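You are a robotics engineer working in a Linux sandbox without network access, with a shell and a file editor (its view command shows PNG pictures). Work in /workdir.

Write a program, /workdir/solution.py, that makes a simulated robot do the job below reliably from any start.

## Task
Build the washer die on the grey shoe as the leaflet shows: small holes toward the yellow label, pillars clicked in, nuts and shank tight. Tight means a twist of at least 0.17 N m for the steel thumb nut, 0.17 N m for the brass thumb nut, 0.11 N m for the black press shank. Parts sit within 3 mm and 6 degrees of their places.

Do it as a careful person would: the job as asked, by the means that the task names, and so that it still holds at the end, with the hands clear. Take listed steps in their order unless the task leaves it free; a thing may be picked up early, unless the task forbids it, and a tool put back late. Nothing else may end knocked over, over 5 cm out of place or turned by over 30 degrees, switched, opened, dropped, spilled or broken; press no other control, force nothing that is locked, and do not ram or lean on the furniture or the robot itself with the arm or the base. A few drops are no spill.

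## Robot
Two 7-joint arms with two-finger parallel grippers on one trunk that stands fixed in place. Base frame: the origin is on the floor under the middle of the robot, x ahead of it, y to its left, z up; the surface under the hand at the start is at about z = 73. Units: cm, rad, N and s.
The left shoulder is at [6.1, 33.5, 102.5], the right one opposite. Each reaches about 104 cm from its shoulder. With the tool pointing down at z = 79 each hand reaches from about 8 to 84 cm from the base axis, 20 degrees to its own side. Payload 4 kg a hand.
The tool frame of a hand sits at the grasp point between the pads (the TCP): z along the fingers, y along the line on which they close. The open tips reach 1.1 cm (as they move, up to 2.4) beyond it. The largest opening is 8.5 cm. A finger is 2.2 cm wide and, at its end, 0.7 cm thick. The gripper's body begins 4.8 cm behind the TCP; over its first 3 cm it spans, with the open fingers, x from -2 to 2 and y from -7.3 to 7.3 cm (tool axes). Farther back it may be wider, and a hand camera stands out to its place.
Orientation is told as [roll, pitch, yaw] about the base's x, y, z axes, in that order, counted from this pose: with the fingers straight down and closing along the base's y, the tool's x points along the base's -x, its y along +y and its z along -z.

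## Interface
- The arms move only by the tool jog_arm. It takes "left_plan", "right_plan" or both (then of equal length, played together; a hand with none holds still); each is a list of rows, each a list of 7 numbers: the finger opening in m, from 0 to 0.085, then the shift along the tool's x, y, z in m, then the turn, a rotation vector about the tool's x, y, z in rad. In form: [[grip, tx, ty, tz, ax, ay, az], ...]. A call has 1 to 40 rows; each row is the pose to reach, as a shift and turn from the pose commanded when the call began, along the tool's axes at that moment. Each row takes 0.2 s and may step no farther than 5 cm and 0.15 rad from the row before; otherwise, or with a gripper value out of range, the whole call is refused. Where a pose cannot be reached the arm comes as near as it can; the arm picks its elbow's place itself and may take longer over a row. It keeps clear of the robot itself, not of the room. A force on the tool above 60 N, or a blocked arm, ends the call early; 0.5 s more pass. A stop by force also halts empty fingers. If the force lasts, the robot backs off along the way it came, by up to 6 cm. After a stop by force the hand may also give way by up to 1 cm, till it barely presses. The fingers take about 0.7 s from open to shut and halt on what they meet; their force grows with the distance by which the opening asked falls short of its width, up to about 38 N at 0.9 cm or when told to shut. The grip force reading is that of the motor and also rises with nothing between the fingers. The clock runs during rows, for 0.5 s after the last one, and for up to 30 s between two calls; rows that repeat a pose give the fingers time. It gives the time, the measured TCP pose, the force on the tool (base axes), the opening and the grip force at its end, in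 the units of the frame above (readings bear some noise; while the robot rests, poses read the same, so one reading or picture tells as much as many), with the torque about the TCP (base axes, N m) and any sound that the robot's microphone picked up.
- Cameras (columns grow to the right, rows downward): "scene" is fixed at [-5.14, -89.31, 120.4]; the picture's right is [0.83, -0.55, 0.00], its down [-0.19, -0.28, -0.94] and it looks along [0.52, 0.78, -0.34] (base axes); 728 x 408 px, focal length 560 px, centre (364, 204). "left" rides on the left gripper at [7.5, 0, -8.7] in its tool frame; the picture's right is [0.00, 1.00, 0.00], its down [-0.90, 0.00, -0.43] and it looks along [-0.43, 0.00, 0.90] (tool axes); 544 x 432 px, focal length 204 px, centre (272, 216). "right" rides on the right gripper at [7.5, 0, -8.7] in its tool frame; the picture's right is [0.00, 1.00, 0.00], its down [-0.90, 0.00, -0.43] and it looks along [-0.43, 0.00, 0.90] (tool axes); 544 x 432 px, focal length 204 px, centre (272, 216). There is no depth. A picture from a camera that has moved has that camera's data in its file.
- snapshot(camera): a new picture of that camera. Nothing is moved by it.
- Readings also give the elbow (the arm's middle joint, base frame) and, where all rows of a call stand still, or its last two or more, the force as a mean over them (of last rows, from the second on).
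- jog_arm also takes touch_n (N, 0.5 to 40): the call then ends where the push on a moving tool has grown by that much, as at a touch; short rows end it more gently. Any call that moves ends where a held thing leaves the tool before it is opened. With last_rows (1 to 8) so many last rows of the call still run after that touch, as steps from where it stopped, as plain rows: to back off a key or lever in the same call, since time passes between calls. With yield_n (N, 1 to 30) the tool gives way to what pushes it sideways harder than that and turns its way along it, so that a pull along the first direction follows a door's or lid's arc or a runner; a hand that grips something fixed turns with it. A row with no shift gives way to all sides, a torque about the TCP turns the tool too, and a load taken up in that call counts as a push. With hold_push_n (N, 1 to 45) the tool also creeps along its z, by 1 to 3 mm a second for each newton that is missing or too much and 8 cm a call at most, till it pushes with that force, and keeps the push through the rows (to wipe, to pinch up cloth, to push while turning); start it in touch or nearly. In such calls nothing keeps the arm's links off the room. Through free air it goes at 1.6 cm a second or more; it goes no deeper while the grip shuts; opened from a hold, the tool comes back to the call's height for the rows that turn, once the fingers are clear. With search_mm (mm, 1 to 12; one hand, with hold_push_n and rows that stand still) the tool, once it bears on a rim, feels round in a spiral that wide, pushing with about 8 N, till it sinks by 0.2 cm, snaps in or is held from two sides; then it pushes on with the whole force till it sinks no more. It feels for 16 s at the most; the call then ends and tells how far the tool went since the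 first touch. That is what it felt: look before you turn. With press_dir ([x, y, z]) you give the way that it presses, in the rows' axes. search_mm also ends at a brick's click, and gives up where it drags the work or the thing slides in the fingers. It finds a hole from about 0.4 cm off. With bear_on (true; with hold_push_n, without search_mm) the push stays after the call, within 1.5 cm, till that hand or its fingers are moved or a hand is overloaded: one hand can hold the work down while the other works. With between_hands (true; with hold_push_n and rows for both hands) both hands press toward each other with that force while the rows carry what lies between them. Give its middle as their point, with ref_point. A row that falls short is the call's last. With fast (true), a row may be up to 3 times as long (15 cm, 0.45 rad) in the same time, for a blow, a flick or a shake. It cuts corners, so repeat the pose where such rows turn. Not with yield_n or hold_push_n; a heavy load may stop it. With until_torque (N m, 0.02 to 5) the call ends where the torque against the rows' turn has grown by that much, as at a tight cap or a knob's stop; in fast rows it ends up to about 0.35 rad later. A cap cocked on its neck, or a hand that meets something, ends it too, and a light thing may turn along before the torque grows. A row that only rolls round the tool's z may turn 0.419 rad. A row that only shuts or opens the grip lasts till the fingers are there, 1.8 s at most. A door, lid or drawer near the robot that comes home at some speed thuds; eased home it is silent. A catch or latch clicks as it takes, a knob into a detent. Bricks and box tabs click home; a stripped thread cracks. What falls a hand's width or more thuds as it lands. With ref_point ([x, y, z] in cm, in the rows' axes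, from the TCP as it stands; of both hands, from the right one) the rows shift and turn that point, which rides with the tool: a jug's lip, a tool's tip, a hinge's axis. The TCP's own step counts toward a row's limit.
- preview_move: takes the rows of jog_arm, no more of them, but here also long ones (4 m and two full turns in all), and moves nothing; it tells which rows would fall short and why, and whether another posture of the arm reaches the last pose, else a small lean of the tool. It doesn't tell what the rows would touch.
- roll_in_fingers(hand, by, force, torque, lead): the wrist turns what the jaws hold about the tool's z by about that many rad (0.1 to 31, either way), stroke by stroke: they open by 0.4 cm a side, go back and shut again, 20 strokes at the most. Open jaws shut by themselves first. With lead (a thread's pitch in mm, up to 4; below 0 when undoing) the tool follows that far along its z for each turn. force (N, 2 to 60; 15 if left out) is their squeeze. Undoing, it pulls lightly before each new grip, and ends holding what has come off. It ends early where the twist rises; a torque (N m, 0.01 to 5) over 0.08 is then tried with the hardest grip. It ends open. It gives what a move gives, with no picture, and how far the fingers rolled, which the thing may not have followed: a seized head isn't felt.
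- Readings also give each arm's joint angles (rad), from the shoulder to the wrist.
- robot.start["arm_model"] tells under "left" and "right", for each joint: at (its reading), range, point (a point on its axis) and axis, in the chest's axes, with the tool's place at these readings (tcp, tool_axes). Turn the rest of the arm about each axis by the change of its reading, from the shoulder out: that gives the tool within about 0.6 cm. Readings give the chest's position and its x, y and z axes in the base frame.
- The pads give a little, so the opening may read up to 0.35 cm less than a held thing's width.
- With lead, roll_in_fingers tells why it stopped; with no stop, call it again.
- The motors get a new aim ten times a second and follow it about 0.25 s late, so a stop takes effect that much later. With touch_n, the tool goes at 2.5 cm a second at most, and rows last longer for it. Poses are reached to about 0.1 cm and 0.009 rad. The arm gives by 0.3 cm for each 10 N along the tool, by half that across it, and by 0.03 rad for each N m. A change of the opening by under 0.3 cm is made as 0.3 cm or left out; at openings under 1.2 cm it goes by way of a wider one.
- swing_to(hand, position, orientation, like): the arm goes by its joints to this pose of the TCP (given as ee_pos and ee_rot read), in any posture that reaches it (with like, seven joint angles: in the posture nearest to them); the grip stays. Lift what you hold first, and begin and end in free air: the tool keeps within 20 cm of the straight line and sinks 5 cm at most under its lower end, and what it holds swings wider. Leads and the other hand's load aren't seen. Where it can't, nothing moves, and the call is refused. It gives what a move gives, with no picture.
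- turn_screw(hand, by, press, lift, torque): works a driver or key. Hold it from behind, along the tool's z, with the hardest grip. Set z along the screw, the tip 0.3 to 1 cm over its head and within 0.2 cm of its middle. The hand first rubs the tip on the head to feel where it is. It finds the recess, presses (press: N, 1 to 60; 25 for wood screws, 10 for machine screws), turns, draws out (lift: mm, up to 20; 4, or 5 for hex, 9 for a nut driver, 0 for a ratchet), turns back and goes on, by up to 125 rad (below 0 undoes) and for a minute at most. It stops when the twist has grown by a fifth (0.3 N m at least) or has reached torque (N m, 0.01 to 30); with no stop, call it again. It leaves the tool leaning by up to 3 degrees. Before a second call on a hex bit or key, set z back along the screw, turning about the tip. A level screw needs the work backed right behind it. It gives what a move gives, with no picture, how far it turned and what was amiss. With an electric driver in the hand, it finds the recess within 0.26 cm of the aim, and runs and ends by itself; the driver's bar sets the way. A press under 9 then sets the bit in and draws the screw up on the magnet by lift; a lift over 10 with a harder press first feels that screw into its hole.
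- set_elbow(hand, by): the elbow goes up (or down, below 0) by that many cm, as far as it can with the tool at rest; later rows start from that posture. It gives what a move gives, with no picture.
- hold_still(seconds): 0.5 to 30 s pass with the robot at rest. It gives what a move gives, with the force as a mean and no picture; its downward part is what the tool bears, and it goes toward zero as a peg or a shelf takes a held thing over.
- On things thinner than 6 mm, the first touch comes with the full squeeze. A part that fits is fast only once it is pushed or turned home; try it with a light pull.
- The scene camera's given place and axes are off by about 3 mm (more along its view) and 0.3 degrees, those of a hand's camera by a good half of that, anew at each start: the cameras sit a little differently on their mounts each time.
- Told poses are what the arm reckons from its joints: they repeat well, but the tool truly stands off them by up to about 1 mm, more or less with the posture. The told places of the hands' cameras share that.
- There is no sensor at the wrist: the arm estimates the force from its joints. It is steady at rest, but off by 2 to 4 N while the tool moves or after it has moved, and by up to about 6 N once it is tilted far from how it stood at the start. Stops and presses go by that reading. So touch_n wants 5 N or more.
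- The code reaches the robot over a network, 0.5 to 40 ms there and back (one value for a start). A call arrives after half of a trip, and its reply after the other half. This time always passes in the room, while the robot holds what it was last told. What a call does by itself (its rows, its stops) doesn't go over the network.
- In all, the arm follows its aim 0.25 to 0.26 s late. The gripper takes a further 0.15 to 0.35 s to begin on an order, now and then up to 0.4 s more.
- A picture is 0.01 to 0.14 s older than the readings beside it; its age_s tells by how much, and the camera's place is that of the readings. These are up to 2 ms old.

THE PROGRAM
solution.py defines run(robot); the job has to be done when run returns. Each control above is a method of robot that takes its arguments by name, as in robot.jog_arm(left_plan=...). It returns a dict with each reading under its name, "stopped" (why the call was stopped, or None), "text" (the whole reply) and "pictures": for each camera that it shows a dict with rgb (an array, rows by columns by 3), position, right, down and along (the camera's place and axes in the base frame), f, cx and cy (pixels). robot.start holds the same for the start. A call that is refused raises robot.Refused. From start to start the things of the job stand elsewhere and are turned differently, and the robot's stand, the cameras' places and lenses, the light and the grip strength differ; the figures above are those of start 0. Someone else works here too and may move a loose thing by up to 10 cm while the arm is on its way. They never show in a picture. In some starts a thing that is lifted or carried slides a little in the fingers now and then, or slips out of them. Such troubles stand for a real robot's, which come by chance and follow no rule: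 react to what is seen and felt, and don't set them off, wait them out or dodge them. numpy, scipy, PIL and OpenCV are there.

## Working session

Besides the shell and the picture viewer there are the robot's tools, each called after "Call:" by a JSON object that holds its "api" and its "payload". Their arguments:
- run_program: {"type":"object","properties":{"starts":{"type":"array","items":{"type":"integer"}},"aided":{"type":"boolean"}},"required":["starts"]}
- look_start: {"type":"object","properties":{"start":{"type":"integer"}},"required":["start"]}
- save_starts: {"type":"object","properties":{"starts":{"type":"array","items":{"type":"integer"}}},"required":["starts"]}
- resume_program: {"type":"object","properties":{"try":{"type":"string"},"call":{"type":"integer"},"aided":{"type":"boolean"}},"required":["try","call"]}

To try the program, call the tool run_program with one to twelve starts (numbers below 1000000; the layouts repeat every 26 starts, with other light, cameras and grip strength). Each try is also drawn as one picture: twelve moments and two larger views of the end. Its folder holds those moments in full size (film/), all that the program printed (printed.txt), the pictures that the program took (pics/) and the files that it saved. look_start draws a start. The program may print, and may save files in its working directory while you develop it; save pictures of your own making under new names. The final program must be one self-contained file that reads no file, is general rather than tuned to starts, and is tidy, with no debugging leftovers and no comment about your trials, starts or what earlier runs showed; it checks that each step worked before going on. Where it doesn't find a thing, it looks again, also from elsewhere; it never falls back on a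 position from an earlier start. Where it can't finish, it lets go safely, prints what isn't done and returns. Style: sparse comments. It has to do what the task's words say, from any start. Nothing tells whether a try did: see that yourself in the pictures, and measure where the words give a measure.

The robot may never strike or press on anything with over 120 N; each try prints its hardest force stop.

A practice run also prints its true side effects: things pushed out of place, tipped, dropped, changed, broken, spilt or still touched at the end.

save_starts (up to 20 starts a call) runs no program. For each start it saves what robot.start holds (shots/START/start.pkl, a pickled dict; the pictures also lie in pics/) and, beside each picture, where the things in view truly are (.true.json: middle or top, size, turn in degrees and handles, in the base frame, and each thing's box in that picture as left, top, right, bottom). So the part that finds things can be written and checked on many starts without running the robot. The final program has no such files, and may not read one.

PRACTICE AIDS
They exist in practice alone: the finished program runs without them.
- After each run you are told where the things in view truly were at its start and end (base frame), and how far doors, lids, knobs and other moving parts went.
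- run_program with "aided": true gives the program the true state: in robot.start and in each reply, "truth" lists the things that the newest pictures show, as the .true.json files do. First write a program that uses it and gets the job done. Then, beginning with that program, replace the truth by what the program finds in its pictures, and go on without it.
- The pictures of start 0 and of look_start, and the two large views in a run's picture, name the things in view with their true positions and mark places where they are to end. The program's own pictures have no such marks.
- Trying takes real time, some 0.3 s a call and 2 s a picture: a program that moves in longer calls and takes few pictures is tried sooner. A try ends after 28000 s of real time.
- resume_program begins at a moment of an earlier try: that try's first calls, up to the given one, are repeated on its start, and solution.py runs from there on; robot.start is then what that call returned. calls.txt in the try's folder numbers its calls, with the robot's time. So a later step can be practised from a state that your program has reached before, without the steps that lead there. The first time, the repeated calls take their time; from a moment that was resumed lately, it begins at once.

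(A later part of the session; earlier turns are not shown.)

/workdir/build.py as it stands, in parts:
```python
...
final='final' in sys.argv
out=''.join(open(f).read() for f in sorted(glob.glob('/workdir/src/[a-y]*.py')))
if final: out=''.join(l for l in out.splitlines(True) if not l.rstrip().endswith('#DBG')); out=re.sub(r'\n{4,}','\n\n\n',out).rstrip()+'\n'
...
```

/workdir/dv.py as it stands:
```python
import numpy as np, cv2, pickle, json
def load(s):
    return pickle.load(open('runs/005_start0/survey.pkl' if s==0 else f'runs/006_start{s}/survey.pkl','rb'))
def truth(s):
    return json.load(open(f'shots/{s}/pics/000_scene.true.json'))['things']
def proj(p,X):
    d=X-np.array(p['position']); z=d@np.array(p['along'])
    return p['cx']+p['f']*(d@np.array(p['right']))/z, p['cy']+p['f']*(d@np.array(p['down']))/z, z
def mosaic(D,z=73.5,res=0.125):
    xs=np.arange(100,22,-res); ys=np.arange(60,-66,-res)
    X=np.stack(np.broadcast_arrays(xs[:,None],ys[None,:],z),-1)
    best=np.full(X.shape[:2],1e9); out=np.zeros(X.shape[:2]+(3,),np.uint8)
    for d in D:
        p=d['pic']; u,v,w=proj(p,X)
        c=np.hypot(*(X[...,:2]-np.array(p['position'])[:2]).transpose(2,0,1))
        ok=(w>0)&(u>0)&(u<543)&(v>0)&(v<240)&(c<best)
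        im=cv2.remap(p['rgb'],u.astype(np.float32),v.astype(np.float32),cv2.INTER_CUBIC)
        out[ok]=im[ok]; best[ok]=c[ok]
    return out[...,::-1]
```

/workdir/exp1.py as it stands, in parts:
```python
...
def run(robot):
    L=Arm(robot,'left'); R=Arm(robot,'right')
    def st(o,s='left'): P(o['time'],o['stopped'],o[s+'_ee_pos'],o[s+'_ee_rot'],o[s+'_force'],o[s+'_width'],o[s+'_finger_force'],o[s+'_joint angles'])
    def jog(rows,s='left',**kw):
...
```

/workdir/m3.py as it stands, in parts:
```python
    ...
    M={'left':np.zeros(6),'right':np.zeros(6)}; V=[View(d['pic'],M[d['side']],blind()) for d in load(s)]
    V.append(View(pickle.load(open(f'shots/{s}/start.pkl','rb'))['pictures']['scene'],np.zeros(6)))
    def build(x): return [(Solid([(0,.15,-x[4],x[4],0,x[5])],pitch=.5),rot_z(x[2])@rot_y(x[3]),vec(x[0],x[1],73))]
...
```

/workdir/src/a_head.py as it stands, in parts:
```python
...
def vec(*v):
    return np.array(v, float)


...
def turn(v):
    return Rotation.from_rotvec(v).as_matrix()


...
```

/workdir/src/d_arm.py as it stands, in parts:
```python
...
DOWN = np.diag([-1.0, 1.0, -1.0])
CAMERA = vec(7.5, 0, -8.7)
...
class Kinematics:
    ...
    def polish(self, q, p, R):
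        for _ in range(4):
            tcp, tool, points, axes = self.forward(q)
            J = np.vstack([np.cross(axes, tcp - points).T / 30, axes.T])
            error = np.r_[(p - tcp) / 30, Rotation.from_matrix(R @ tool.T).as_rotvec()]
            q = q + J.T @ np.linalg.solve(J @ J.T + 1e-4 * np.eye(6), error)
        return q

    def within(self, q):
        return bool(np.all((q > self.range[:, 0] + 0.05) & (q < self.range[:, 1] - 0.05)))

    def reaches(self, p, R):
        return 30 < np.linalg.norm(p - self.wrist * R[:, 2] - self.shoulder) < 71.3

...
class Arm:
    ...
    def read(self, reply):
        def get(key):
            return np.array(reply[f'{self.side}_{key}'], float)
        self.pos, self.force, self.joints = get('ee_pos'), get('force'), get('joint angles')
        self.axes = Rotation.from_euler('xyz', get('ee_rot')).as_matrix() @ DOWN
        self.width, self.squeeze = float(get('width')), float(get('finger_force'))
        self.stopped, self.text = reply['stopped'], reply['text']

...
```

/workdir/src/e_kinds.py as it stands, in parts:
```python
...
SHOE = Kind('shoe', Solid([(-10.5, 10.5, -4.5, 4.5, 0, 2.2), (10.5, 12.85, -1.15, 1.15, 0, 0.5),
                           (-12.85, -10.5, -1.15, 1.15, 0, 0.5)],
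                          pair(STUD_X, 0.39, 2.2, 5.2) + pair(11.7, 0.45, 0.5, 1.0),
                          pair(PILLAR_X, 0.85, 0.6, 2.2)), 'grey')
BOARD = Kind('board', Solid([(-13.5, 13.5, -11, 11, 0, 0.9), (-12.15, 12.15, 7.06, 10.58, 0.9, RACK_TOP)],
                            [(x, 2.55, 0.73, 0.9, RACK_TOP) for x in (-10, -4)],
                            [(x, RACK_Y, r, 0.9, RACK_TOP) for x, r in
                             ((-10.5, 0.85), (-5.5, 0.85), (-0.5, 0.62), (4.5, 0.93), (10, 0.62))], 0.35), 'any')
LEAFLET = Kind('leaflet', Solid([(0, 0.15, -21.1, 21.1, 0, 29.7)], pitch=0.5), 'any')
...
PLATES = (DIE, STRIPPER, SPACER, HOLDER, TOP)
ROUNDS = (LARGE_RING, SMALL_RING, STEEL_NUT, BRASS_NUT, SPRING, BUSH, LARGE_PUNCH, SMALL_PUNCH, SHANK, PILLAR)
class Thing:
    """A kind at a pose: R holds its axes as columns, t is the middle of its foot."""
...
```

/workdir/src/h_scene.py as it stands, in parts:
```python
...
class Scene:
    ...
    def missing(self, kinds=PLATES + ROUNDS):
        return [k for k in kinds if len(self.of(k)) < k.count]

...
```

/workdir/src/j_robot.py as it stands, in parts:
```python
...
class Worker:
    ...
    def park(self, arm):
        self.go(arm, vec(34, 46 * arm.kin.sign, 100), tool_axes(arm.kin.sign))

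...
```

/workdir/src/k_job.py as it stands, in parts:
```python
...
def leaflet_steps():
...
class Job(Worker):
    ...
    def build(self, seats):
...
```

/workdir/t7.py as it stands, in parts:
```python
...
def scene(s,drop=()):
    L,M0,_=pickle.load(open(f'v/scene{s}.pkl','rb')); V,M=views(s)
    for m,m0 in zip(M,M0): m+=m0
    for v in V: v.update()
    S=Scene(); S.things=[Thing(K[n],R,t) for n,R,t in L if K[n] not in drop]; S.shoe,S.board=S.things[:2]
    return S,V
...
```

```bash
cd /workdir && cat src/j_robot.py src/z_dbg.py; cat t7.py t1.py t4.py
```

```text
# ---------------------------------------------------------------- moving and looking

AREA = (22, -64), (101, 58)


class Worker:
    """Moves the arms clear of the known things and keeps the scene up to date."""

    def __init__(self, robot):
        self.arms = [Arm(robot, 'left'), Arm(robot, 'right')]
        self.active = None
        self.scene = Scene()

    def use(self, arm):
        if self.active not in (None, arm):
            self.park(self.active)
        self.active = arm

    def park(self, arm):
        self.go(arm, vec(34, 46 * arm.kin.sign, 100), tool_axes(arm.kin.sign))

    def go(self, arm, p, R):
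        """Rises, swings over and comes down, no higher than is needed to clear everything."""
        points = np.vstack(hand_points(round(max(arm.width, arm.grip), 1)))[::2]
        if arm.load:
            part = arm.load.part(np.zeros(3), np.eye(3))
            points = np.vstack([points, part.world(part.solid.points)])
        relief = Relief(self.scene.things)

        def raised(p, R, level):
            rise = max(0, level - p[2] - (points @ R[2]).min())
            return next((p + UP * r for r in np.linspace(rise, 0, 9) if arm.kin.reaches(p + UP * r, R)), p)

        def clearance(q0, legs):
            gap = np.inf
            for _, _, q1 in legs:
                for share in np.linspace(0, 1, 3 + int(np.abs(q1 - q0).max() / 0.06)):
                    tcp, tool = arm.kin.forward(q0 + share * (q1 - q0))[:2]
                    world = points @ tool.T + tcp
                    gap = min(gap, (world[:, 2] - relief.at(world, 1.0)).min())
                q0 = q1
            return gap

        best = 0.3, None, None
        for level, via in itertools.product(TABLE + vec(3.5, 7.2, 12.7, 17, 24), (False, True)):
            start, end = raised(arm.aim, arm.aim_axes, level), raised(p, R, level)
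            q0, q1 = arm.kin.polish(arm.joints, start, arm.aim_axes), arm.kin.posture(end, R, arm.joints)[0]
            if q1 is None:
                continue
            stops = [(start, arm.aim_axes, q0), (end, R, arm.kin.polish(q1, end, R))]
            if via:
                inward = unit((arm.kin.shoulder - (start + end) / 2) * (1, 1, 0))
                q = (q0 + q1) / 2
                tool = arm.kin.forward(q)[1]
                middle = raised((start + end) / 2 + 8 * inward, tool, level + 2)
                stops.insert(1, (middle, tool, arm.kin.polish(q, middle, tool)))
                if not arm.kin.reaches(middle, tool) or not arm.kin.within(stops[1][2]):
                    continue
            legs = [leg for a, b in zip(stops, stops[1:]) for leg in arm.legs(a[0], a[2], *b)]
            gap = clearance(q0, legs)
            if gap > best[0]:
                best = gap, start, legs
            if gap > 1.3:
                break
        _, start, legs = best
        if legs is None:
            raise Trouble(f'no clear way for the {arm.side} arm')
        if start[2] > arm.aim[2] + 0.2:
            arm.move(start, step=3)
        for leg in legs:
            arm.swing(*leg)
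        if arm.aim[2] > p[2] + 0.2:
            arm.move(p, step=3)

    def viewpoint(self, arm, point, distance, headings, relief):
        """The best clear pose from which the arm's camera looks down on a point: cost, place, axes."""
        options = []
        for heading, lean in itertools.product(headings, (0, -0.25, -0.5, -0.8, 0.25, 0.5)):
            R = tool_axes(heading, lean)
            ray = R @ vec(-0.34, 0, 0.94)
            p = point - distance * ray - R @ CAMERA
            if arm.kin.reaches(p + UP, R):
                options.append((abs(lean) + 3 * (1 + ray[2]), p, R))
        best = np.inf, None, None
        for cost, p, R in sorted(options, key=lambda o: o[0]):
            world = np.vstack(hand_points(OPEN)) @ R.T + p
            if cost < best[0] and (world[:, 2] - relief.at(world, 1.5)).min() > 1.8:
                cost += 0.2 * arm.kin.posture(p, R, arm.joints)[1]
                best = min(best, (cost, p, R), key=lambda o: o[0])
        return best

    def look_at(self, point, distance=19, arms=None, heading=None):
        """A picture of a point, if possible from about this heading; None if no arm gets there."""
        relief = Relief(self.scene.things)
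        headings = SPINS[::2] if heading is None else heading + vec(0, -0.5, 0.5)
        for reach in (distance, distance + 6, distance + 13):
            options = [(*self.viewpoint(arm, point, reach, headings, relief), arm)
                       for arm in arms or self.arms if not arm.load]
            cost, p, R, arm = min(options, key=lambda o: o[0] + 0.35 * (o[3] is not self.active))
            if p is not None:
                try:
                    self.use(arm)
                    if arm.width < OPEN - 0.5:
                        arm.fingers(OPEN)
                    self.go(arm, p, R)
                    return arm.look()
                except Trouble as trouble:
                    log('look failed', trouble)  #DBG
                    continue
        return None

    def look_round(self, point, count, distance=19):
        """Pictures of a point from several sides."""
        views = [self.look_at(point, distance)]
        first = 0 if views[0] is None else np.arctan2(*(point - views[0].eye)[1::-1])
        for turn_by in (1.8, -1.8, PI):
            if sum(v is not None for v in views) < count:
                views.append(self.look_at(point, distance, heading=first + turn_by))
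        return [v for v in views if v is not None]

    def overview(self, height):
        """Pictures of the near table, taken from higher than anything on it."""
        views = []
        for arm in self.arms:
            self.park(arm)
        for arm in self.arms:
            self.use(arm)
            sign = arm.kin.sign
            rows = [(35, 0, (46, 30, 14, -2)), (52, sign * PI / 2, (-14, 1, 16, 31, 46)), (61, 0, (46, 32, 18, 6))]
            for x, yaw, ys in rows:
                R = tool_axes(yaw)
                for y in ys:
                    p = vec(x, sign * y - 2, height) - R @ CAMERA
                    if arm.kin.posture(p, R)[0] is not None:
                        self.go(arm, p, R)
                        views.append(arm.look())
        return views

    def survey(self):
        scene, mounts = self.scene, [arm.mount for arm in self.arms]
        views = []
        for height in (102, 110):
            views += self.overview(height)
            if scene.find_fixtures(Plan(views, *AREA)):
                break
        else:
            raise Trouble('the shoe with its label, or the board, was not found')
        log('fixtures', scene.things)  #DBG
        for arm in self.arms[::-1]:
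            side = scene.shoe.middle + (0, -3 * arm.kin.sign, 0)
            views += [self.look_at(side, 27, [arm], a * arm.kin.sign) for a in (0, PI / 2, PI, -PI / 2)]
        views += self.far_side()
        views = [v for v in views if v is not None]
        calibrate([scene.shoe, scene.board], views, mounts)
        found = scene.find(Plan(views, *AREA))
        calibrate([t for t in scene.things if t.level and t.score > 0.55 or t is scene.shoe], views, mounts)
        log('mounts', np.round(mounts, 4).tolist(), scene.shoe)  #DBG
        self.make_sure(views, found)
        return views

    def far_side(self):
        relief, views = Relief(self.scene.things), []
        for x, ys in ((78, (48, 32, 16, 0, -16, -32, -48)), (91, (-48, -32, -16, 0, 16, 32, 48))):
            for y in ys:
                around = vec(x, y, 0) + np.array([(0, 0, 0), (-6, 0, 0), (0, 6, 0), (0, -6, 0)])
                clear = around[relief.at(around, 2.0) < TABLE + 3]
                if len(clear):
                    views.append(self.look_at(clear[0] + UP * TABLE, 31))
        return views

    def make_sure(self, views, found, rounds=3):
        """Looks closely at faint finds and at the likeliest places of what is missing."""
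        scene, seen = self.scene, []
        for _ in range(rounds):
            faint = [t for t in scene.loose() if t.score < 0.5 and t.kind is not PILLAR]
            for kind in scene.missing():
                likely = [t for t in found if t.kind is kind and t.score > 0.12 and not clash(t, scene.things)]
                faint += sorted(likely, key=lambda t: -t.score)[:2]
            log('faint', faint, 'missing', [k.name for k in scene.missing()])  #DBG
            fresh = []
            for thing in faint:
                if all(np.linalg.norm(thing.middle - p) > 4 for p in seen):
                    seen.append(thing.middle)
                    fresh += self.look_round(thing.middle, 2, 21)
            if not fresh:
                return
            views += fresh
            scene.things = scene.others(*faint)
            found = scene.find(Plan(views, *AREA))

    def search(self, near, kind):
        """Looks for a part that is not where it was: first round that place, then everywhere."""
        scene, views = self.scene, []
        near = vec(*near[:2], TABLE + 1)
        ring = [near + 11 * rot_z(a)[0] for a in np.arange(5) * 2 * PI / 5]
        for points, span in (([near], 15), (ring, 24), (None, 200)):
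            if points is None:
                views += self.overview(102) + self.far_side()
            elif len(points) == 1:
                views += self.look_round(near, 3, 27)
            else:
                views += [self.look_at(np.clip(p, (28, -56, 0), (96, 54, 99)), 28) for p in points]
            views = [v for v in views if v is not None]
            low, high = np.maximum(near[:2] - span, AREA[0]), np.minimum(near[:2] + span, AREA[1])
            self.forget_moved(views)
            known = list(scene.things)
            found = scene.find(Plan(views, low, high))
            new = [t for t in scene.things if t not in known]
            log('search', span, new, 'missing', [k.name for k in scene.missing()])  #DBG
            if any(t.score < 0.5 for t in new) or (points is None and scene.missing()):
                self.make_sure(views, found, 2)
            if not scene.missing([kind]):
                return

    def forget_moved(self, views):
        """Drops the loose things that close pictures do not show any more, and gives them."""
        gone = []
        for thing in self.scene.loose():
            close = [v for v in nearest_views(views, thing.middle, 3) if np.linalg.norm(v.eye - thing.middle) < 29
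                     and len(seen_edges(thing, v, self.scene.things)[0]) > 0.8 * len(thing.solid.edges(thing.local(v.eye))[0])]
            if close:
                trial = fit(thing.copy(), close, self.scene.things, (3, 2), (0.3, 0.3, 0))
                if agreement(trial, close, self.scene.things) < 0.17:
                    gone.append(thing)
        self.scene.things = self.scene.others(*gone)
        if gone:  #DBG
            log('gone', gone)  #DBG
        return gone


import os, pickle, time
np.set_printoptions(precision=2, suppress=True, linewidth=170)
_RUN = os.path.basename(os.path.dirname(os.getcwd())) == 'runs'
_LOG = open('log.txt', 'w') if _RUN else None
_T0 = time.time()
def log(*a, **k):
    print(*[round(float(x), 2) if isinstance(x, (float, np.floating)) else x for x in a], file=_LOG, flush=True, **k)
_N = [0]
_NOTES = []
def trace(arm, name, args):
    _N[0] += 1
    extra = [l for l in arm.text.split('\n') if not l.startswith(('left_', 'right_', 'chest', 'time', 'left j', 'right j'))]
    log(f'    #{_N[0]} {time.time()-_T0:.0f}s', arm.side[0], name[:5], {k: v for k, v in args.items() if k in ('touch_n', 'hold_push_n', 'search_mm', 'by', 'torque', 'lead')} or '', arm.pos, 'F', arm.force, 'w', arm.width, arm.squeeze, ' | '.join(extra).replace('the force on the tool changed by as much as was asked; the commanded pose now lies on the row\'s line, as far along as the tool got', 'touch'))
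def note_view(arm, view, picture):
    _N[0] += 1
    view.n = _N[0]
    log(f'    #{_N[0]} look', arm.side, view.eye)
    _dump(('view', _N[0], arm.side, arm.width, {k: v for k, v in picture.items() if k != 'rgb'}))
def _dump(x):
    if _RUN:
        with open('notes.pkl', 'ab') as f: pickle.dump(x, f)
def _pack(t): return (t.kind.name, t.R, t.t, t.score, t.fitted)
def note(what, arm, x):
    held = _pack(arm.load.part(arm.pos, arm.axes)) if arm.load else None
    thing = x if isinstance(x, Thing) else x[1] if isinstance(x, tuple) else None
    _dump((what, _N[0], arm.side, arm.pos, arm.axes, arm.mount.copy(), held, thing and _pack(thing), [_pack(t) for t in _JOB[0].scene.things] if _JOB else []))
_JOB = []
def checkpoint(job):
    _JOB[:] = [job]
    log('  checkpoint', _N[0])
    _dump(('state', _N[0], [_pack(t) for t in job.scene.things], [a.mount.copy() for a in job.arms], [[s.thing is not None for s in step] for step in job.steps], job.active and job.active.side))
def read_notes(folder):
    out = []
    with open(f'{folder}/notes.pkl', 'rb') as f:
        while True:
            try: out.append(pickle.load(f))
            except EOFError: return out
def unpack(x):
    t = Thing({k.name: k for k in PLATES + ROUNDS + (SHOE, BOARD, LEAFLET)}[x[0]], x[1], x[2]); t.score, t.fitted = x[3:5]
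    return t
def restore(job):
    _JOB[:] = [job]
    if job.arms[0].robot.start['time'] < 1: return False
    folder, n = open('/workdir/resume.txt').read().split()
    _, _N[0], things, mounts, done, side = [x for x in read_notes(f'/workdir/runs/{folder}') if x[0] == 'state' and x[1] == int(n)][0]
    job.scene.things = [unpack(t) for t in things]; job.scene.shoe, job.scene.board = job.scene.things[:2]
    for a, m in zip(job.arms, mounts):
        a.mount += m; a.grip = a.width
        if a.side == side: job.active = a
    fitted = [t for t in job.scene.things if t.fitted]
    for step, d in zip(job.steps, done):
        for s, x in zip(step, d):
            if x: s.thing = min((t for t in fitted if t.kind is s.kind), key=lambda t: np.linalg.norm(t.t - s.pose(job.scene.shoe).t))
    return True
from t1 import *
K={k.name:k for k in PLATES+ROUNDS+(SHOE,BOARD,LEAFLET)}
def scene(s,drop=()):
    L,M0,_=pickle.load(open(f'v/scene{s}.pkl','rb')); V,M=views(s)
    for m,m0 in zip(M,M0): m+=m0
    for v in V: v.update()
    S=Scene(); S.things=[Thing(K[n],R,t) for n,R,t in L if K[n] not in drop]; S.shoe,S.board=S.things[:2]
    return S,V
if __name__=='__main__':
  ims=[]
  for s,k in ((5,SHANK),(9,SHANK),(10,SHANK),(10,SPRING),(1,SPRING),(5,SPRING)):
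    S,V=scene(s,[k]); P=Plan(V,(22,-64),(101,58)); P.explain(S.things)
    for i,c in enumerate(P.matches(k,lying(k),3)):
        c0=c.copy(); x=settle(c,V,S.things,P.relief); near=nearest_views(V,x.middle,5)
        print(s,c0,x,'agr %.2f'%agreement(x,near,S.things),tint(x.world(x.solid.core),near),clash(x,S.things))
        if i==0: ims+=[draw(v,[x],30,3) for v in near[:3]]
  mont(ims,9,'v/a.png')
import sys,glob
for f in sorted(glob.glob('/workdir/src/[a-h]*.py'))+['/workdir/src/z_dbg.py']: exec(open(f).read())
from dv import load,truth
from mont import mont
def blind():
    b=np.zeros((432,544),bool); b[240:,:205]=1; b[240:,340:]=1; b[345:]=1; return b
NM={'steel die plate':DIE,'small die ring':SMALL_RING,'large die ring':LARGE_RING,'blue stripper plate':STRIPPER,'long punch plate':HOLDER,'green spacer plate':SPACER,'red top plate':TOP,'small round punch':SMALL_PUNCH,'large round punch':LARGE_PUNCH,'yellow die spring':SPRING,'brass guide bush':BUSH,'steel thumb nut':STEEL_NUT,'brass thumb nut':BRASS_NUT,'guide pillar':PILLAR}
def draw(v,objs,half=40,k=4,lab=''):
    uv0=v.project(objs[0].middle); M=np.array([[k,0,-k*(uv0[0]-half)],[0,k,-k*(uv0[1]-half)]])
    im=cv2.warpAffine(v.rgb[...,::-1].copy(),M,(int(2*half*k),int(2*half*k)),flags=cv2.INTER_CUBIC)
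    for o in objs:
        for q in v.project(seen_edges(o,v)[0])@M[:,:2].T+M[:,2]: cv2.circle(im,(int(round(q[0])),int(round(q[1]))),1,(255,0,255),-1)
    cv2.putText(im,lab,(2,12),0,.4,(0,255,0)); return im
def views(s):
    M={'left':np.zeros(6),'right':np.zeros(6)}
    return [View(d['pic'],M[d['side']],blind()) for d in load(s)],list(M.values())
def name(x,T):
    m=[t['name'].split()[0][:3]+t['name'].split()[-1][:3] for t in T if np.linalg.norm(x.middle[:2]-t['centre'][:2])<.6]
    return m[0] if m else '%d,%d'%tuple(x.middle[:2])
from t1 import *
for s in map(int,sys.argv[1:]):
    V,M=views(s); T=truth(s); t0=time.time(); P=Plan(V,(22,-64),(101,58)); print('START',s)
    S=Scene(); ok=S.find_fixtures(P); calibrate(S.things[:2],V,M); S.find(P)
    print(ok,'missing',[k.name for k in S.missing()],f'[{time.time()-t0:.1f}s]')
    ims=[]
    for x in S.things:
        m=[t for t in T if NM[t['name']] is x.kind and np.linalg.norm(x.middle[:2]-t['centre'][:2])<.6]
        if m:
            t=m[0]; T.remove(t); e=x.middle-t['centre']; dy=0 if x.kind.round else (np.degrees(x.yaw)-t['yaw']+180)%360-180
            if abs(e).max()>.2 or x.score<.42 or abs(np.degrees(x.tilt)-t['tilt'])>4 or (abs(dy)>1 and x.kind is not TOP): print('   ',x,'err',e.round(2),'tilt',t['tilt'],'dyaw %.1f'%dy)
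        elif x.kind.round and x.kind is not PILLAR: ims.append(draw(nearest_views(V,x.middle,2)[-1],[x],25,3,f'{s} {x.kind.name[:9]} {x.score:.2f}'))
    print('   unmatched truth',[(t['name'],t['centre'],t['tilt']) for t in T])
    pickle.dump(([(x.kind.name,x.R,x.t) for x in S.things],M,ims),open(f'v/scene{s}.pkl','wb'))
```

```bash
cd /workdir && cat src/k_job.py
```

```text
# ---------------------------------------------------------------- the job

class Seat:
    """A part's place on the shoe. entry: how far over it the part first meets the work;
    rim: a surface that the fingers must stay above; torque: what to tighten it to."""

    def __init__(self, kind, x, y, z, entry, rim=0.0, torque=0.0):
        self.kind, self.place, self.entry, self.rim, self.torque = kind, vec(x, y, z), entry, rim, torque
        self.thing = None

    def pose(self, shoe):
        return Thing(self.kind, shoe.R, shoe.world(self.place))

    def stop(self, grasp):
        """How far over its seat the part has to be let go."""
        return max(0.0, self.rim + 0.12 - self.place[2] - grasp.low)


def leaflet_steps():
    def both(kind, x, *args, **options):
        return [Seat(kind, side * x, 0, *args, **options) for side in (1, -1)]

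    return [[Seat(DIE, 0, 0, 2.2, 3.0)],
            [Seat(LARGE_RING, 0, LARGE_Y, 2.2, 1.2, 3.4)],
            [Seat(SMALL_RING, 0, SMALL_Y, 2.2, 1.2, 3.4)],
            [Seat(STRIPPER, 0, 0, 3.4, 1.8)],
            both(STEEL_NUT, STUD_X, 4.4, 0.8, torque=0.24),
            both(PILLAR, PILLAR_X, 0.6, 1.6),
            both(SPRING, PILLAR_X, 2.2, 8.4),
            both(BUSH, PILLAR_X, 6.2, 4.4),
            [Seat(HOLDER, 0, 0, 6.6, 4.0)],
            [Seat(LARGE_PUNCH, 0, LARGE_Y, 3.35, 4.45, 7.8)],
            [Seat(SMALL_PUNCH, 0, SMALL_Y, 3.35, 4.45, 7.8)],
            [Seat(SPACER, 0, 0, 7.8, 3.0)],
            [Seat(TOP, 0, 0, 8.6, 2.2)],
            both(BRASS_NUT, STUD_X, 9.8, 1.0, torque=0.24),
            [Seat(SHANK, 0, 0, 8.88, 0.92, torque=0.16)]]


@dataclasses.dataclass
class Move:
    cost: float
    arm: Arm
    grasp: Grasp
    thing: Thing
    stance: Thing
    play: float
    target: Thing
    release: float
    seat: Seat = None


LOOK_RISE = 6.5
PICK_PLAY = (1.8, 1.1, 0.6)
RELEASE_PLAY = (0.9, 0.5)


class Job(Worker):
    def plan_fitting(self, thing, seat):
        """The best way to take a part straight to its seat; None if there is none."""
        relief, best = Relief(self.scene.others(thing)), None
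        sources, targets = stances(thing), stances(seat.pose(self.scene.shoe))
        for grasp in grasps(thing.kind):
            stop = seat.stop(grasp)
            if best and grasp.cost > best.cost - 0.3:
                break
            if abs(grasp.slant) > thing.kind.slant or (stop > 0 and seat.entry - stop < 0.35):
                continue
            if seat.torque and abs(grasp.across) > 0.01:
                continue
            above = [Thing(t.kind, t.R, t.t + UP * stop) for t in targets]
            for arm in self.arms:
                there, target, release = best_stance(arm, grasp, above, relief, seat.entry + 2.5 - stop, RELEASE_PLAY)
                if target is not None:
                    here, stance, play = best_stance(arm, grasp, sources, relief, LOOK_RISE, PICK_PLAY)
                    cost = grasp.cost + here + there + 0.2 * (arm is not self.active)
                    if stance is not None and (best is None or cost < best.cost):
                        best = Move(cost, arm, grasp, thing, stance, play, target, release, seat)
        return best

    def free_spots(self, thing, takers):
        """Roomy places on the table that these arms reach from straight above, the handiest first."""
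        grid = np.stack(np.meshgrid(np.arange(34, 64, 2.0), np.arange(-40, 41, 2.0), [TABLE]), -1).reshape(-1, 3)
        space = np.min([np.minimum.reduce([t.distance(grid + UP * h, False) for h in (0.5, 2.5)])
                        for t in self.scene.others(thing)], axis=0) - (0 if thing.kind.round else thing.solid.radius - 3)
        reach = np.min([np.linalg.norm((grid - arm.kin.shoulder)[:, :2], axis=1) for arm in takers], axis=0)
        cost = 3 * np.maximum(0, 9 - space) + 0.1 * np.linalg.norm(grid - thing.middle, axis=1)
        cost += 0.1 * np.linalg.norm(grid - self.scene.shoe.t, axis=1) + np.maximum(0, reach - 60)
        good = (space > 3.5) & (reach < 66)
        spots = []
        for spot in grid[good][np.argsort(cost[good])]:
            if all(np.linalg.norm(spot - s) > 7 for s in spots):
                spots.append(spot)
        return spots[:5]

    def plan_setting(self, thing, takers):
        """The best way to stand a part on a free spot, or else to lay it there."""
        relief, sources, kind = Relief(self.scene.others(thing)), stances(thing), thing.kind
        spots = self.free_spots(thing, takers)
        attitudes = [flat(15, 2 * PI)]
        if kind.round and thing.tilt > 1:
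            attitudes.append([R @ rot_y(side * PI / 2) @ rot_z(a) for R in flat(30, 2 * PI)
                              for side, a in ((1, 0), (1, PI)) if R[0, 0] < -0.4])
        for group in attitudes:
            best = None
            for grasp, arm in itertools.product(grasps(kind), self.arms):
                if best and grasp.cost > best.cost - 1.0:
                    break
                here, stance, play = best_stance(arm, grasp, sources, relief, LOOK_RISE, PICK_PLAY)
                for n, spot in enumerate(spots if stance is not None else ()):
                    poses = [Thing(kind, R, spot - UP * (kind.solid.points @ R[2]).min()) for R in group]
                    poses = poses if kind.round else [t for t in poses if not clash(t, self.scene.others(thing))]
                    there, target, release = best_stance(arm, grasp, poses, relief, 4, RELEASE_PLAY)
                    cost = grasp.cost + here + there + 0.3 * n
                    if target is not None:
                        if best is None or cost < best.cost:
                            best = Move(cost, arm, grasp, thing, stance, play, target, release)
                        break
            if best:
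                return best
        return None

    def in_the_way(self, thing, seat):
        """A loose part that lies on this one or on its seat."""
        seated = seat.pose(self.scene.shoe)
        for other in self.scene.loose():
            p = other.world(other.solid.points)
            for below in (thing, seated) if other is not thing else ():
                flat_p = np.c_[p[:, :2], np.full(len(p), below.middle[2])]
                over = below.distance(flat_p, False) < (0.3 if below is seated else -0.1)
                if over.any() and (p[over, 2].min() > below.middle[2] if below is thing else p[:, 2].max() > seated.t[2]):
                    return other
        return None

    def next_move(self, seats):
        """Fits a part if that can be done in one go, else moves it, or what hinders it, to a free spot."""
        things = [t for t in self.scene.loose() if t.kind is seats[0].kind]
        blocker = self.in_the_way(things[0], seats[0])
        if blocker is None or len(things) > 1:
            direct = [self.plan_fitting(t, s) for t in things for s in seats if self.in_the_way(t, s) is None]
            if any(direct):
                return min(filter(None, direct), key=lambda m: m.cost)
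        if blocker:
            return self.plan_setting(blocker, self.arms)
        over = seats[0].pose(self.scene.shoe).t + UP * (seats[0].entry + seats[0].kind.hold + 5)
        takers = [arm for arm in self.arms if arm.kin.reaches(over, DOWN)] or self.arms
        moves = [self.plan_setting(t, takers) for t in things]
        if any(moves):
            return min(filter(None, moves), key=lambda m: m.cost)
        near = sorted((t for t in self.scene.loose() if t not in things),
                      key=lambda t: np.linalg.norm(t.middle - things[0].middle))
        return next(filter(None, (self.plan_setting(t, self.arms) for t in near[:3]
                                  if np.linalg.norm(t.middle - things[0].middle) < 14)), None)

    def locate(self, move):
        """Measures the part from over it; False if it was not as planned for."""
        arm, thing, scene = move.arm, move.thing, self.scene
        others = scene.others(thing)
        views = [arm.look()]
        plain = thing.level and abs(thing.t[2] - Relief(others).at(thing.t)) < 2
        seen = fit(move.stance.copy(), views, others, (8, 5, 3, 2, 1.5))
        seen.score = likeness(seen, views, others)
        log('  seen', seen, 'moved', seen.middle - thing.middle)  #DBG
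        note('pick', arm, seen)  #DBG
        if seen.score < 0.25 or np.linalg.norm(seen.middle - thing.middle) > 0.7:
            scene.things.remove(thing)
            self.search(thing.middle, thing.kind)
            return False
        if not thing.kind.round and thing.kind is not TOP:
            twin = face_holes(seen, views, others)
            if twin is not seen:
                thing.R, thing.t = twin.R, twin.t
                return False
        move.stance = seen
        for gone in self.forget_moved(views):
            if gone is not thing and np.linalg.norm(gone.middle - thing.middle) < 18:
                self.search(gone.middle, gone.kind)
                return False
        return True

    def pick(self, move):
        arm, grasp, scene = move.arm, move.grasp, self.scene
        self.use(arm)
        p, R = grasp.on(move.stance)
        arm.fingers(min(OPEN, grasp.width + 4))
        self.go(arm, p + UP * LOOK_RISE, R)
        if not self.locate(move):
            return False
        p, R = grasp.on(move.stance)
        clear = move.thing.world(move.thing.solid.points)[:, 2].max() + 0.7 - (p[2] + hand_low(R, grasp.width))
        arm.move(p + UP * min(LOOK_RISE, clear), R, grip=grasp.width + move.play, rest=2)
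        if not arm.lower(p[2], 0.4):
            arm.lift(5)
            scene.things = scene.others(move.thing)
            raise Trouble(f'the fingers met something over the {grasp.kind.name}')
        arm.fingers(0)
        scene.things = scene.others(move.thing)
        if abs(arm.width - grasp.width) > 0.4:
            arm.fingers(grasp.width + move.play)
            arm.lift(5)
            raise Trouble(f'the fingers did not close on the {grasp.kind.name}')
        arm.load = copy.copy(grasp)
        off = (arm.pos - p) @ R * (1, 0, 1)
        arm.load.t = grasp.t + grasp.R @ off
        log('  gripped', arm.width, 'off', (arm.pos - p) @ R)  #DBG
        arm.lift(2.5, 0.7)
        return True

    def let_go(self, arm, play, rise=3):
        width, arm.load = arm.load.width, None
        arm.fingers(width + play)
        arm.lift(rise, 1)

    def set_down(self, move):
        arm, target = move.arm, move.target
        p, R = arm.load.on(target)
        self.go(arm, p + UP * 3, R)
        note('hold', arm, arm.look())  #DBG
        arm.move(p + UP * 0.6, rest=1)
        arm.lower(p[2] - 0.12, 0.1, 5)
        thing = arm.load.part(arm.pos, arm.axes)
        log('  set', thing, arm.pos - p)  #DBG
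        thing = Thing(thing.kind, target.R, vec(*thing.t[:2], target.t[2]))
        thing.score = 1
        self.let_go(arm, move.release, thing.kind.height - arm.load.low + 1)
        self.scene.things.append(thing)

    def insert(self, move):
        arm, seat = move.arm, move.seat
        stop = seat.stop(move.grasp)
        p, R = arm.load.on(move.target)
        bottom = p[2] - stop
        self.go(arm, vec(*p[:2], bottom + seat.entry + 2.5), R)
        note('hold', arm, arm.look())  #DBG
        arm.move(vec(*p[:2], bottom + seat.entry + 0.5), rest=2)
        clicks = arm.clicks
        for _ in range(4):
            arm.lower(bottom + stop - (0.3 if stop == 0 else 0))
            left = arm.pos[2] - bottom
            log('  lowered: left', left, 'xy', (arm.pos - p)[:2])  #DBG
            if left < stop + 0.3:
                break
            arm.press(10, 4)
            left = arm.pos[2] - bottom
            log('  searched: left', left, 'xy', (arm.pos - p)[:2])  #DBG
            if left < stop + 0.3 or (seat.torque and left < seat.entry - 0.08):
                break
        else:
            raise Trouble(f'the {seat.kind.name} did not go in')
        thing = seat.pose(self.scene.shoe)
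        thing.fitted, seat.thing = True, thing
        if seat.torque:
            self.tighten(arm, seat, bottom)
        self.let_go(arm, move.release, thing.kind.height - arm.load.low + 1)
        self.scene.things.append(thing)
        if seat.kind is PILLAR and arm.clicks == clicks:
            self.push(thing, 45)
        arm.move(arm.aim + UP * 2, grip=OPEN, rest=3)
        note('seated', arm, (arm.look(), thing))  #DBG

    def tighten(self, arm, seat, bottom):
        load, arm.load = arm.load, None
        for _ in range(8):
            arm.roll(30, lead=1.25, torque=seat.torque)
            log('  rolled: left', arm.pos[2] - bottom)  #DBG
            if arm.stopped or 'twist' in arm.text:
                break
        arm.load = load

    def push(self, thing, force):
        """Presses on a part's top with the shut finger tips."""
        arm, top = self.active, thing.world(UP * thing.kind.height)
        arm.fingers(0)
        R = arm.aim_axes
        p = top - R[:, 2] * tip_length(0) + UP * 1.1 * abs(R[2, 0])
        arm.move(p + UP * 1.0)
        arm.lower(p[2] - 0.3)
        log('  push touch', arm.pos[2] - p[2])  #DBG
        arm.press(force, rows=8)
        log('  pushed', arm.pos[2] - p[2])  #DBG
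        arm.lift(3)

    def build(self, seats):
        kind, last = seats[0].kind, self.scene.shoe.t
        for _ in range(7 * len(seats)):
            todo = [s for s in seats if s.thing is None]
            if not todo:
                return True
            try:
                if not any(t.kind is kind for t in self.scene.loose()):
                    self.search(last, kind)
                    continue
                move = self.next_move(todo)
                if move is None:
                    return False
                log('MOVE', move.thing, move.arm.side, 'seat' if move.seat else move.target, 'cost', move.cost, 'slant', move.grasp.slant, 'across', move.grasp.across, 'low', move.grasp.low, 'play', move.play)  #DBG
                last = move.thing.middle
                if self.pick(move):
                    (self.insert if move.seat else self.set_down)(move)
                checkpoint(self)  #DBG
            except Trouble as trouble:
                log('TROUBLE', trouble)  #DBG
                arm = self.active
                if isinstance(trouble, Slipped):
                    arm.load, last = None, arm.pos
                elif arm.load:
                    return False
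        return False


def hand_low(R, width):
    return (hand_points(round(width, 1))[0] @ R[2]).min()


def run(robot):
    job = Job(robot)
    job.steps = leaflet_steps()
    if not restore(job):  #DBG
        job.survey()
    log('SCENE', *job.scene.things, sep='\n  ')  #DBG
    checkpoint(job)  #DBG
    for seats in job.steps:
        if not job.build(seats):
            print('Not done:', seats[0].kind.name)
            break
    for arm in job.arms:
        job.park(arm)
```

```bash
cd /workdir && cat > mock.py <<'EOF'
import sys,glob,pickle,time
for f in sorted(glob.glob('/workdir/src/[a-y]*.py'))+['/workdir/src/z_dbg.py']: exec(compile(open(f).read(),f,'exec'))
K={k.name:k for k in PLATES+ROUNDS+(SHOE,BOARD,LEAFLET)}
class Mock:
    class Refused(Exception): pass
    def __init__(s,start):
        s.start=start; s.st=dict(start); s.st['text']=''; s.kin={x:Kinematics(start,x) for x in ('left','right')}
        s.P={x:(np.array(start[x+'_ee_pos'],float),Rotation.from_euler('xyz',start[x+'_ee_rot']).as_matrix()@DOWN) for x in s.kin}
        s.hold=0; s.n=0
    def put(s,x,p,R,q=None):
        s.n+=1
        s.P[x]=p,R; s.st[x+'_ee_pos']=p; s.st[x+'_ee_rot']=Rotation.from_matrix(R@DOWN).as_euler('xyz')
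        q0=np.array(s.st[x+'_joint angles']) if q is None else np.array(q)
        q=s.kin[x].polish(s.kin[x].polish(q0,p,R),p,R)
        if not s.kin[x].within(q) or not s.kin[x].reaches(p,R): print('   !! joint/ reach',x,p,q)
        s.st[x+'_joint angles']=q; return dict(s.st)
    def swing_to(s,hand,position,orientation,like): return s.put(hand,np.array(position),Rotation.from_euler('xyz',orientation).as_matrix()@DOWN,like)
    def jog_arm(s,left_plan=None,right_plan=None,**o):
        x='left' if left_plan else 'right'; rows=np.array(left_plan or right_plan); p,R=s.P[x]
        d=np.diff(np.vstack([np.zeros(7),rows]),axis=0)
        assert len(rows)<=40 and np.linalg.norm(d[:,1:4],axis=1).max()<=.05 and np.linalg.norm(d[:,4:],axis=1).max()<=.15
        r=rows[-1]; s.st[x+'_width']=max(r[0]*100,s.hold if r[0]==0 else 0)
        return s.put(x,p+R@r[1:4]*100,R@turn(r[4:]))
    def roll_in_fingers(s,hand,**o): r=dict(s.st); r['text']='twist'; return r
    def snapshot(s,camera):
        p,R=s.P[camera]
        return {'pictures':{camera:dict(rgb=np.full((432,544,3),128,np.uint8),position=p+R@CAMERA,right=R@vec(0,1,0),down=R@vec(-.9,0,-.43),along=R@vec(-.43,0,.9),f=204,cx=272,cy=216)}}
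def trace(*a): pass
def note_view(*a): pass
def checkpoint(*a): pass
_log=log
def log(*a,**k):
    if a[0] in('MOVE','TROUBLE','look failed'): _log(f'{time.time()-_T0:.0f}s',*a,**k)
def mk(s):
    R=Mock(pickle.load(open(f'shots/{s}/start.pkl','rb'))); job=Job(R)
    L,M0,_=pickle.load(open(f'v/scene{s}.pkl','rb')); S=job.scene
    S.things=[Thing(K[n],r,t) for n,r,t in L]; S.shoe,S.board=S.things[:2]
    def loc(m): R.hold=m.grasp.width; return True
    job.locate=loc; job.search=lambda *a: None
    return R,job
if __name__=='__main__':
  for s in map(int,sys.argv[1:]):
    R,job=mk(s); print('START',s,job.scene.shoe,[k.name for k in job.scene.missing()])
    for a in job.arms: job.park(a)
    for seats in leaflet_steps():
        if not job.build(seats): print('   NOT DONE',seats[0].kind.name); job.active.load=None
    print('calls',R.n)
EOF
time python3 mock.py 0
```

```text
START 0 <shoe [57.2  -0.99 75.6 ] tilt 0 yaw -90.0 s 0.00> []
0s MOVE <die plate [31.61 13.8  73.6 ] tilt 0 yaw 158.6 s 0.00> right seat cost 0.22 slant 0 across 0 low 0.2 play 1.8
1s MOVE <large die ring [ 65.63 -41.    74.5 ] tilt 0 yaw 0.0 s 0.00> right seat cost 0.24 slant 0 across 0 low 0.55 play 1.8
1s MOVE <small die ring [ 70.13 -50.46  73.6 ] tilt 0 yaw -0.0 s 0.00> right seat cost 0.24 slant 0 across 0 low 0.55 play 1.8
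1s MOVE <stripper plate [56.41 26.68 73.5 ] tilt 0 yaw 84.9 s 0.00> left seat cost 0.22 slant 0 across 0 low 0.2 play 1.8
3s MOVE <steel thumb nut [ 51.85 -19.19  74.6 ] tilt 0 yaw -0.0 s 0.00> right seat cost 0.22 slant 0 across 0 low 0.35 play 1.8
6s MOVE <steel thumb nut [ 54.74 -13.16  73.98] tilt 22 yaw 5.2 s 0.00> left <steel thumb nut [42.  10.  73.7] tilt 0 yaw 150.0 s 0.00> cost 4.84 slant 0 across -0.35 low 0.65 play 0.6
6s MOVE <steel thumb nut [42.  10.  73.7] tilt 0 yaw 150.0 s 1.00> left seat cost 0.02 slant 0 across 0 low 0.35 play 1.8
7s MOVE <guide pillar [ 69.99 -24.98  78.9 ] tilt 0 yaw -0.1 s 0.00> right seat cost 0.21 slant 0 across 0 low 6.5 play 1.8
8s MOVE <guide pillar [ 69.97 -19.98  78.9 ] tilt 0 yaw -0.1 s 0.00> right seat cost 0.02 slant 0 across 0 low 6.5 play 1.8
11s MOVE <die spring [ 66.69 -13.07  75.  ] tilt 0 yaw -0.0 s 0.00> right seat cost 0.9 slant 0 across 0 low 2.1 play 1.8
13s MOVE <die spring [42.64 -1.22 75.  ] tilt 0 yaw -0.0 s 0.00> right seat cost 1.48 slant 0 across 0 low 2.1 play 1.8
19s MOVE <guide bush [ 43.44 -39.93  74.97] tilt 0 yaw 0.0 s 0.00> right seat cost 1.49 slant 0 across 0 low 1.6 play 1.8
21s MOVE <guide bush [ 31.15 -24.57  74.97] tilt 0 yaw 0.0 s 0.00> left seat cost 1.72 slant 0 across 0 low 1.6 play 1.8
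21s MOVE <punch plate [68.69 28.41 75.1 ] tilt 0 yaw -92.9 s 0.00> left seat cost 0.02 slant 0 across 0 low 0.2 play 1.8
22s MOVE <large punch [ 38.18 -24.45  75.42] tilt 0 yaw -0.0 s 0.00> left seat cost 0.62 slant 0 across 0 low 3.9 play 1.8
23s MOVE <small punch [ 59.12 -48.32  75.43] tilt 0 yaw 0.0 s 0.00> right seat cost 2.27 slant 0 across 0 low 3.9 play 1.8
23s MOVE <spacer plate [ 43.41 -14.41  73.4 ] tilt 0 yaw 126.1 s 0.00> right seat cost 0.9 slant 0 across 0 low 0.16 play 1.8
23s MOVE <top plate [45.42 30.75 73.6 ] tilt 0 yaw 91.8 s 0.00> left seat cost 0.23 slant 0 across 0 low 0.2 play 1.8
25s MOVE <brass thumb nut [ 59.07 -20.98  74.6 ] tilt 0 yaw -0.0 s 0.00> right seat cost 0.22 slant 0 across 0 low 0.5 play 1.8
25s MOVE <brass thumb nut [70.72 -5.04 73.7 ] tilt 0 yaw -0.0 s 0.00> right seat cost 1.93 slant 0 across 0 low 0.2 play 1.8
27s MOVE <press shank [ 79.26 -25.48  74.2 ] tilt 90 yaw 152.8 s 0.00> right <press shank [40.74 -5.81 74.2 ] tilt 90 yaw -123.4 s 0.00> cost 5.84 slant -1.57 across -0.5 low 1.92 play 1.8
27s MOVE <press shank [40.74 -5.81 74.2 ] tilt 90 yaw -123.4 s 1.00> right <press shank [42.   -6.   75.53] tilt 0 yaw -75.0 s 0.00> cost 2.73 slant 0.68 across 0 low 3.0 play 1.8
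28s MOVE <press shank [42.   -6.   75.53] tilt 0 yaw -75.0 s 1.00> right seat cost 0.02 slant 0 across 0 low 3.0 play 1.8
calls 360
real	0m29.435s
user	0m28.550s
sys	0m0.210s
```

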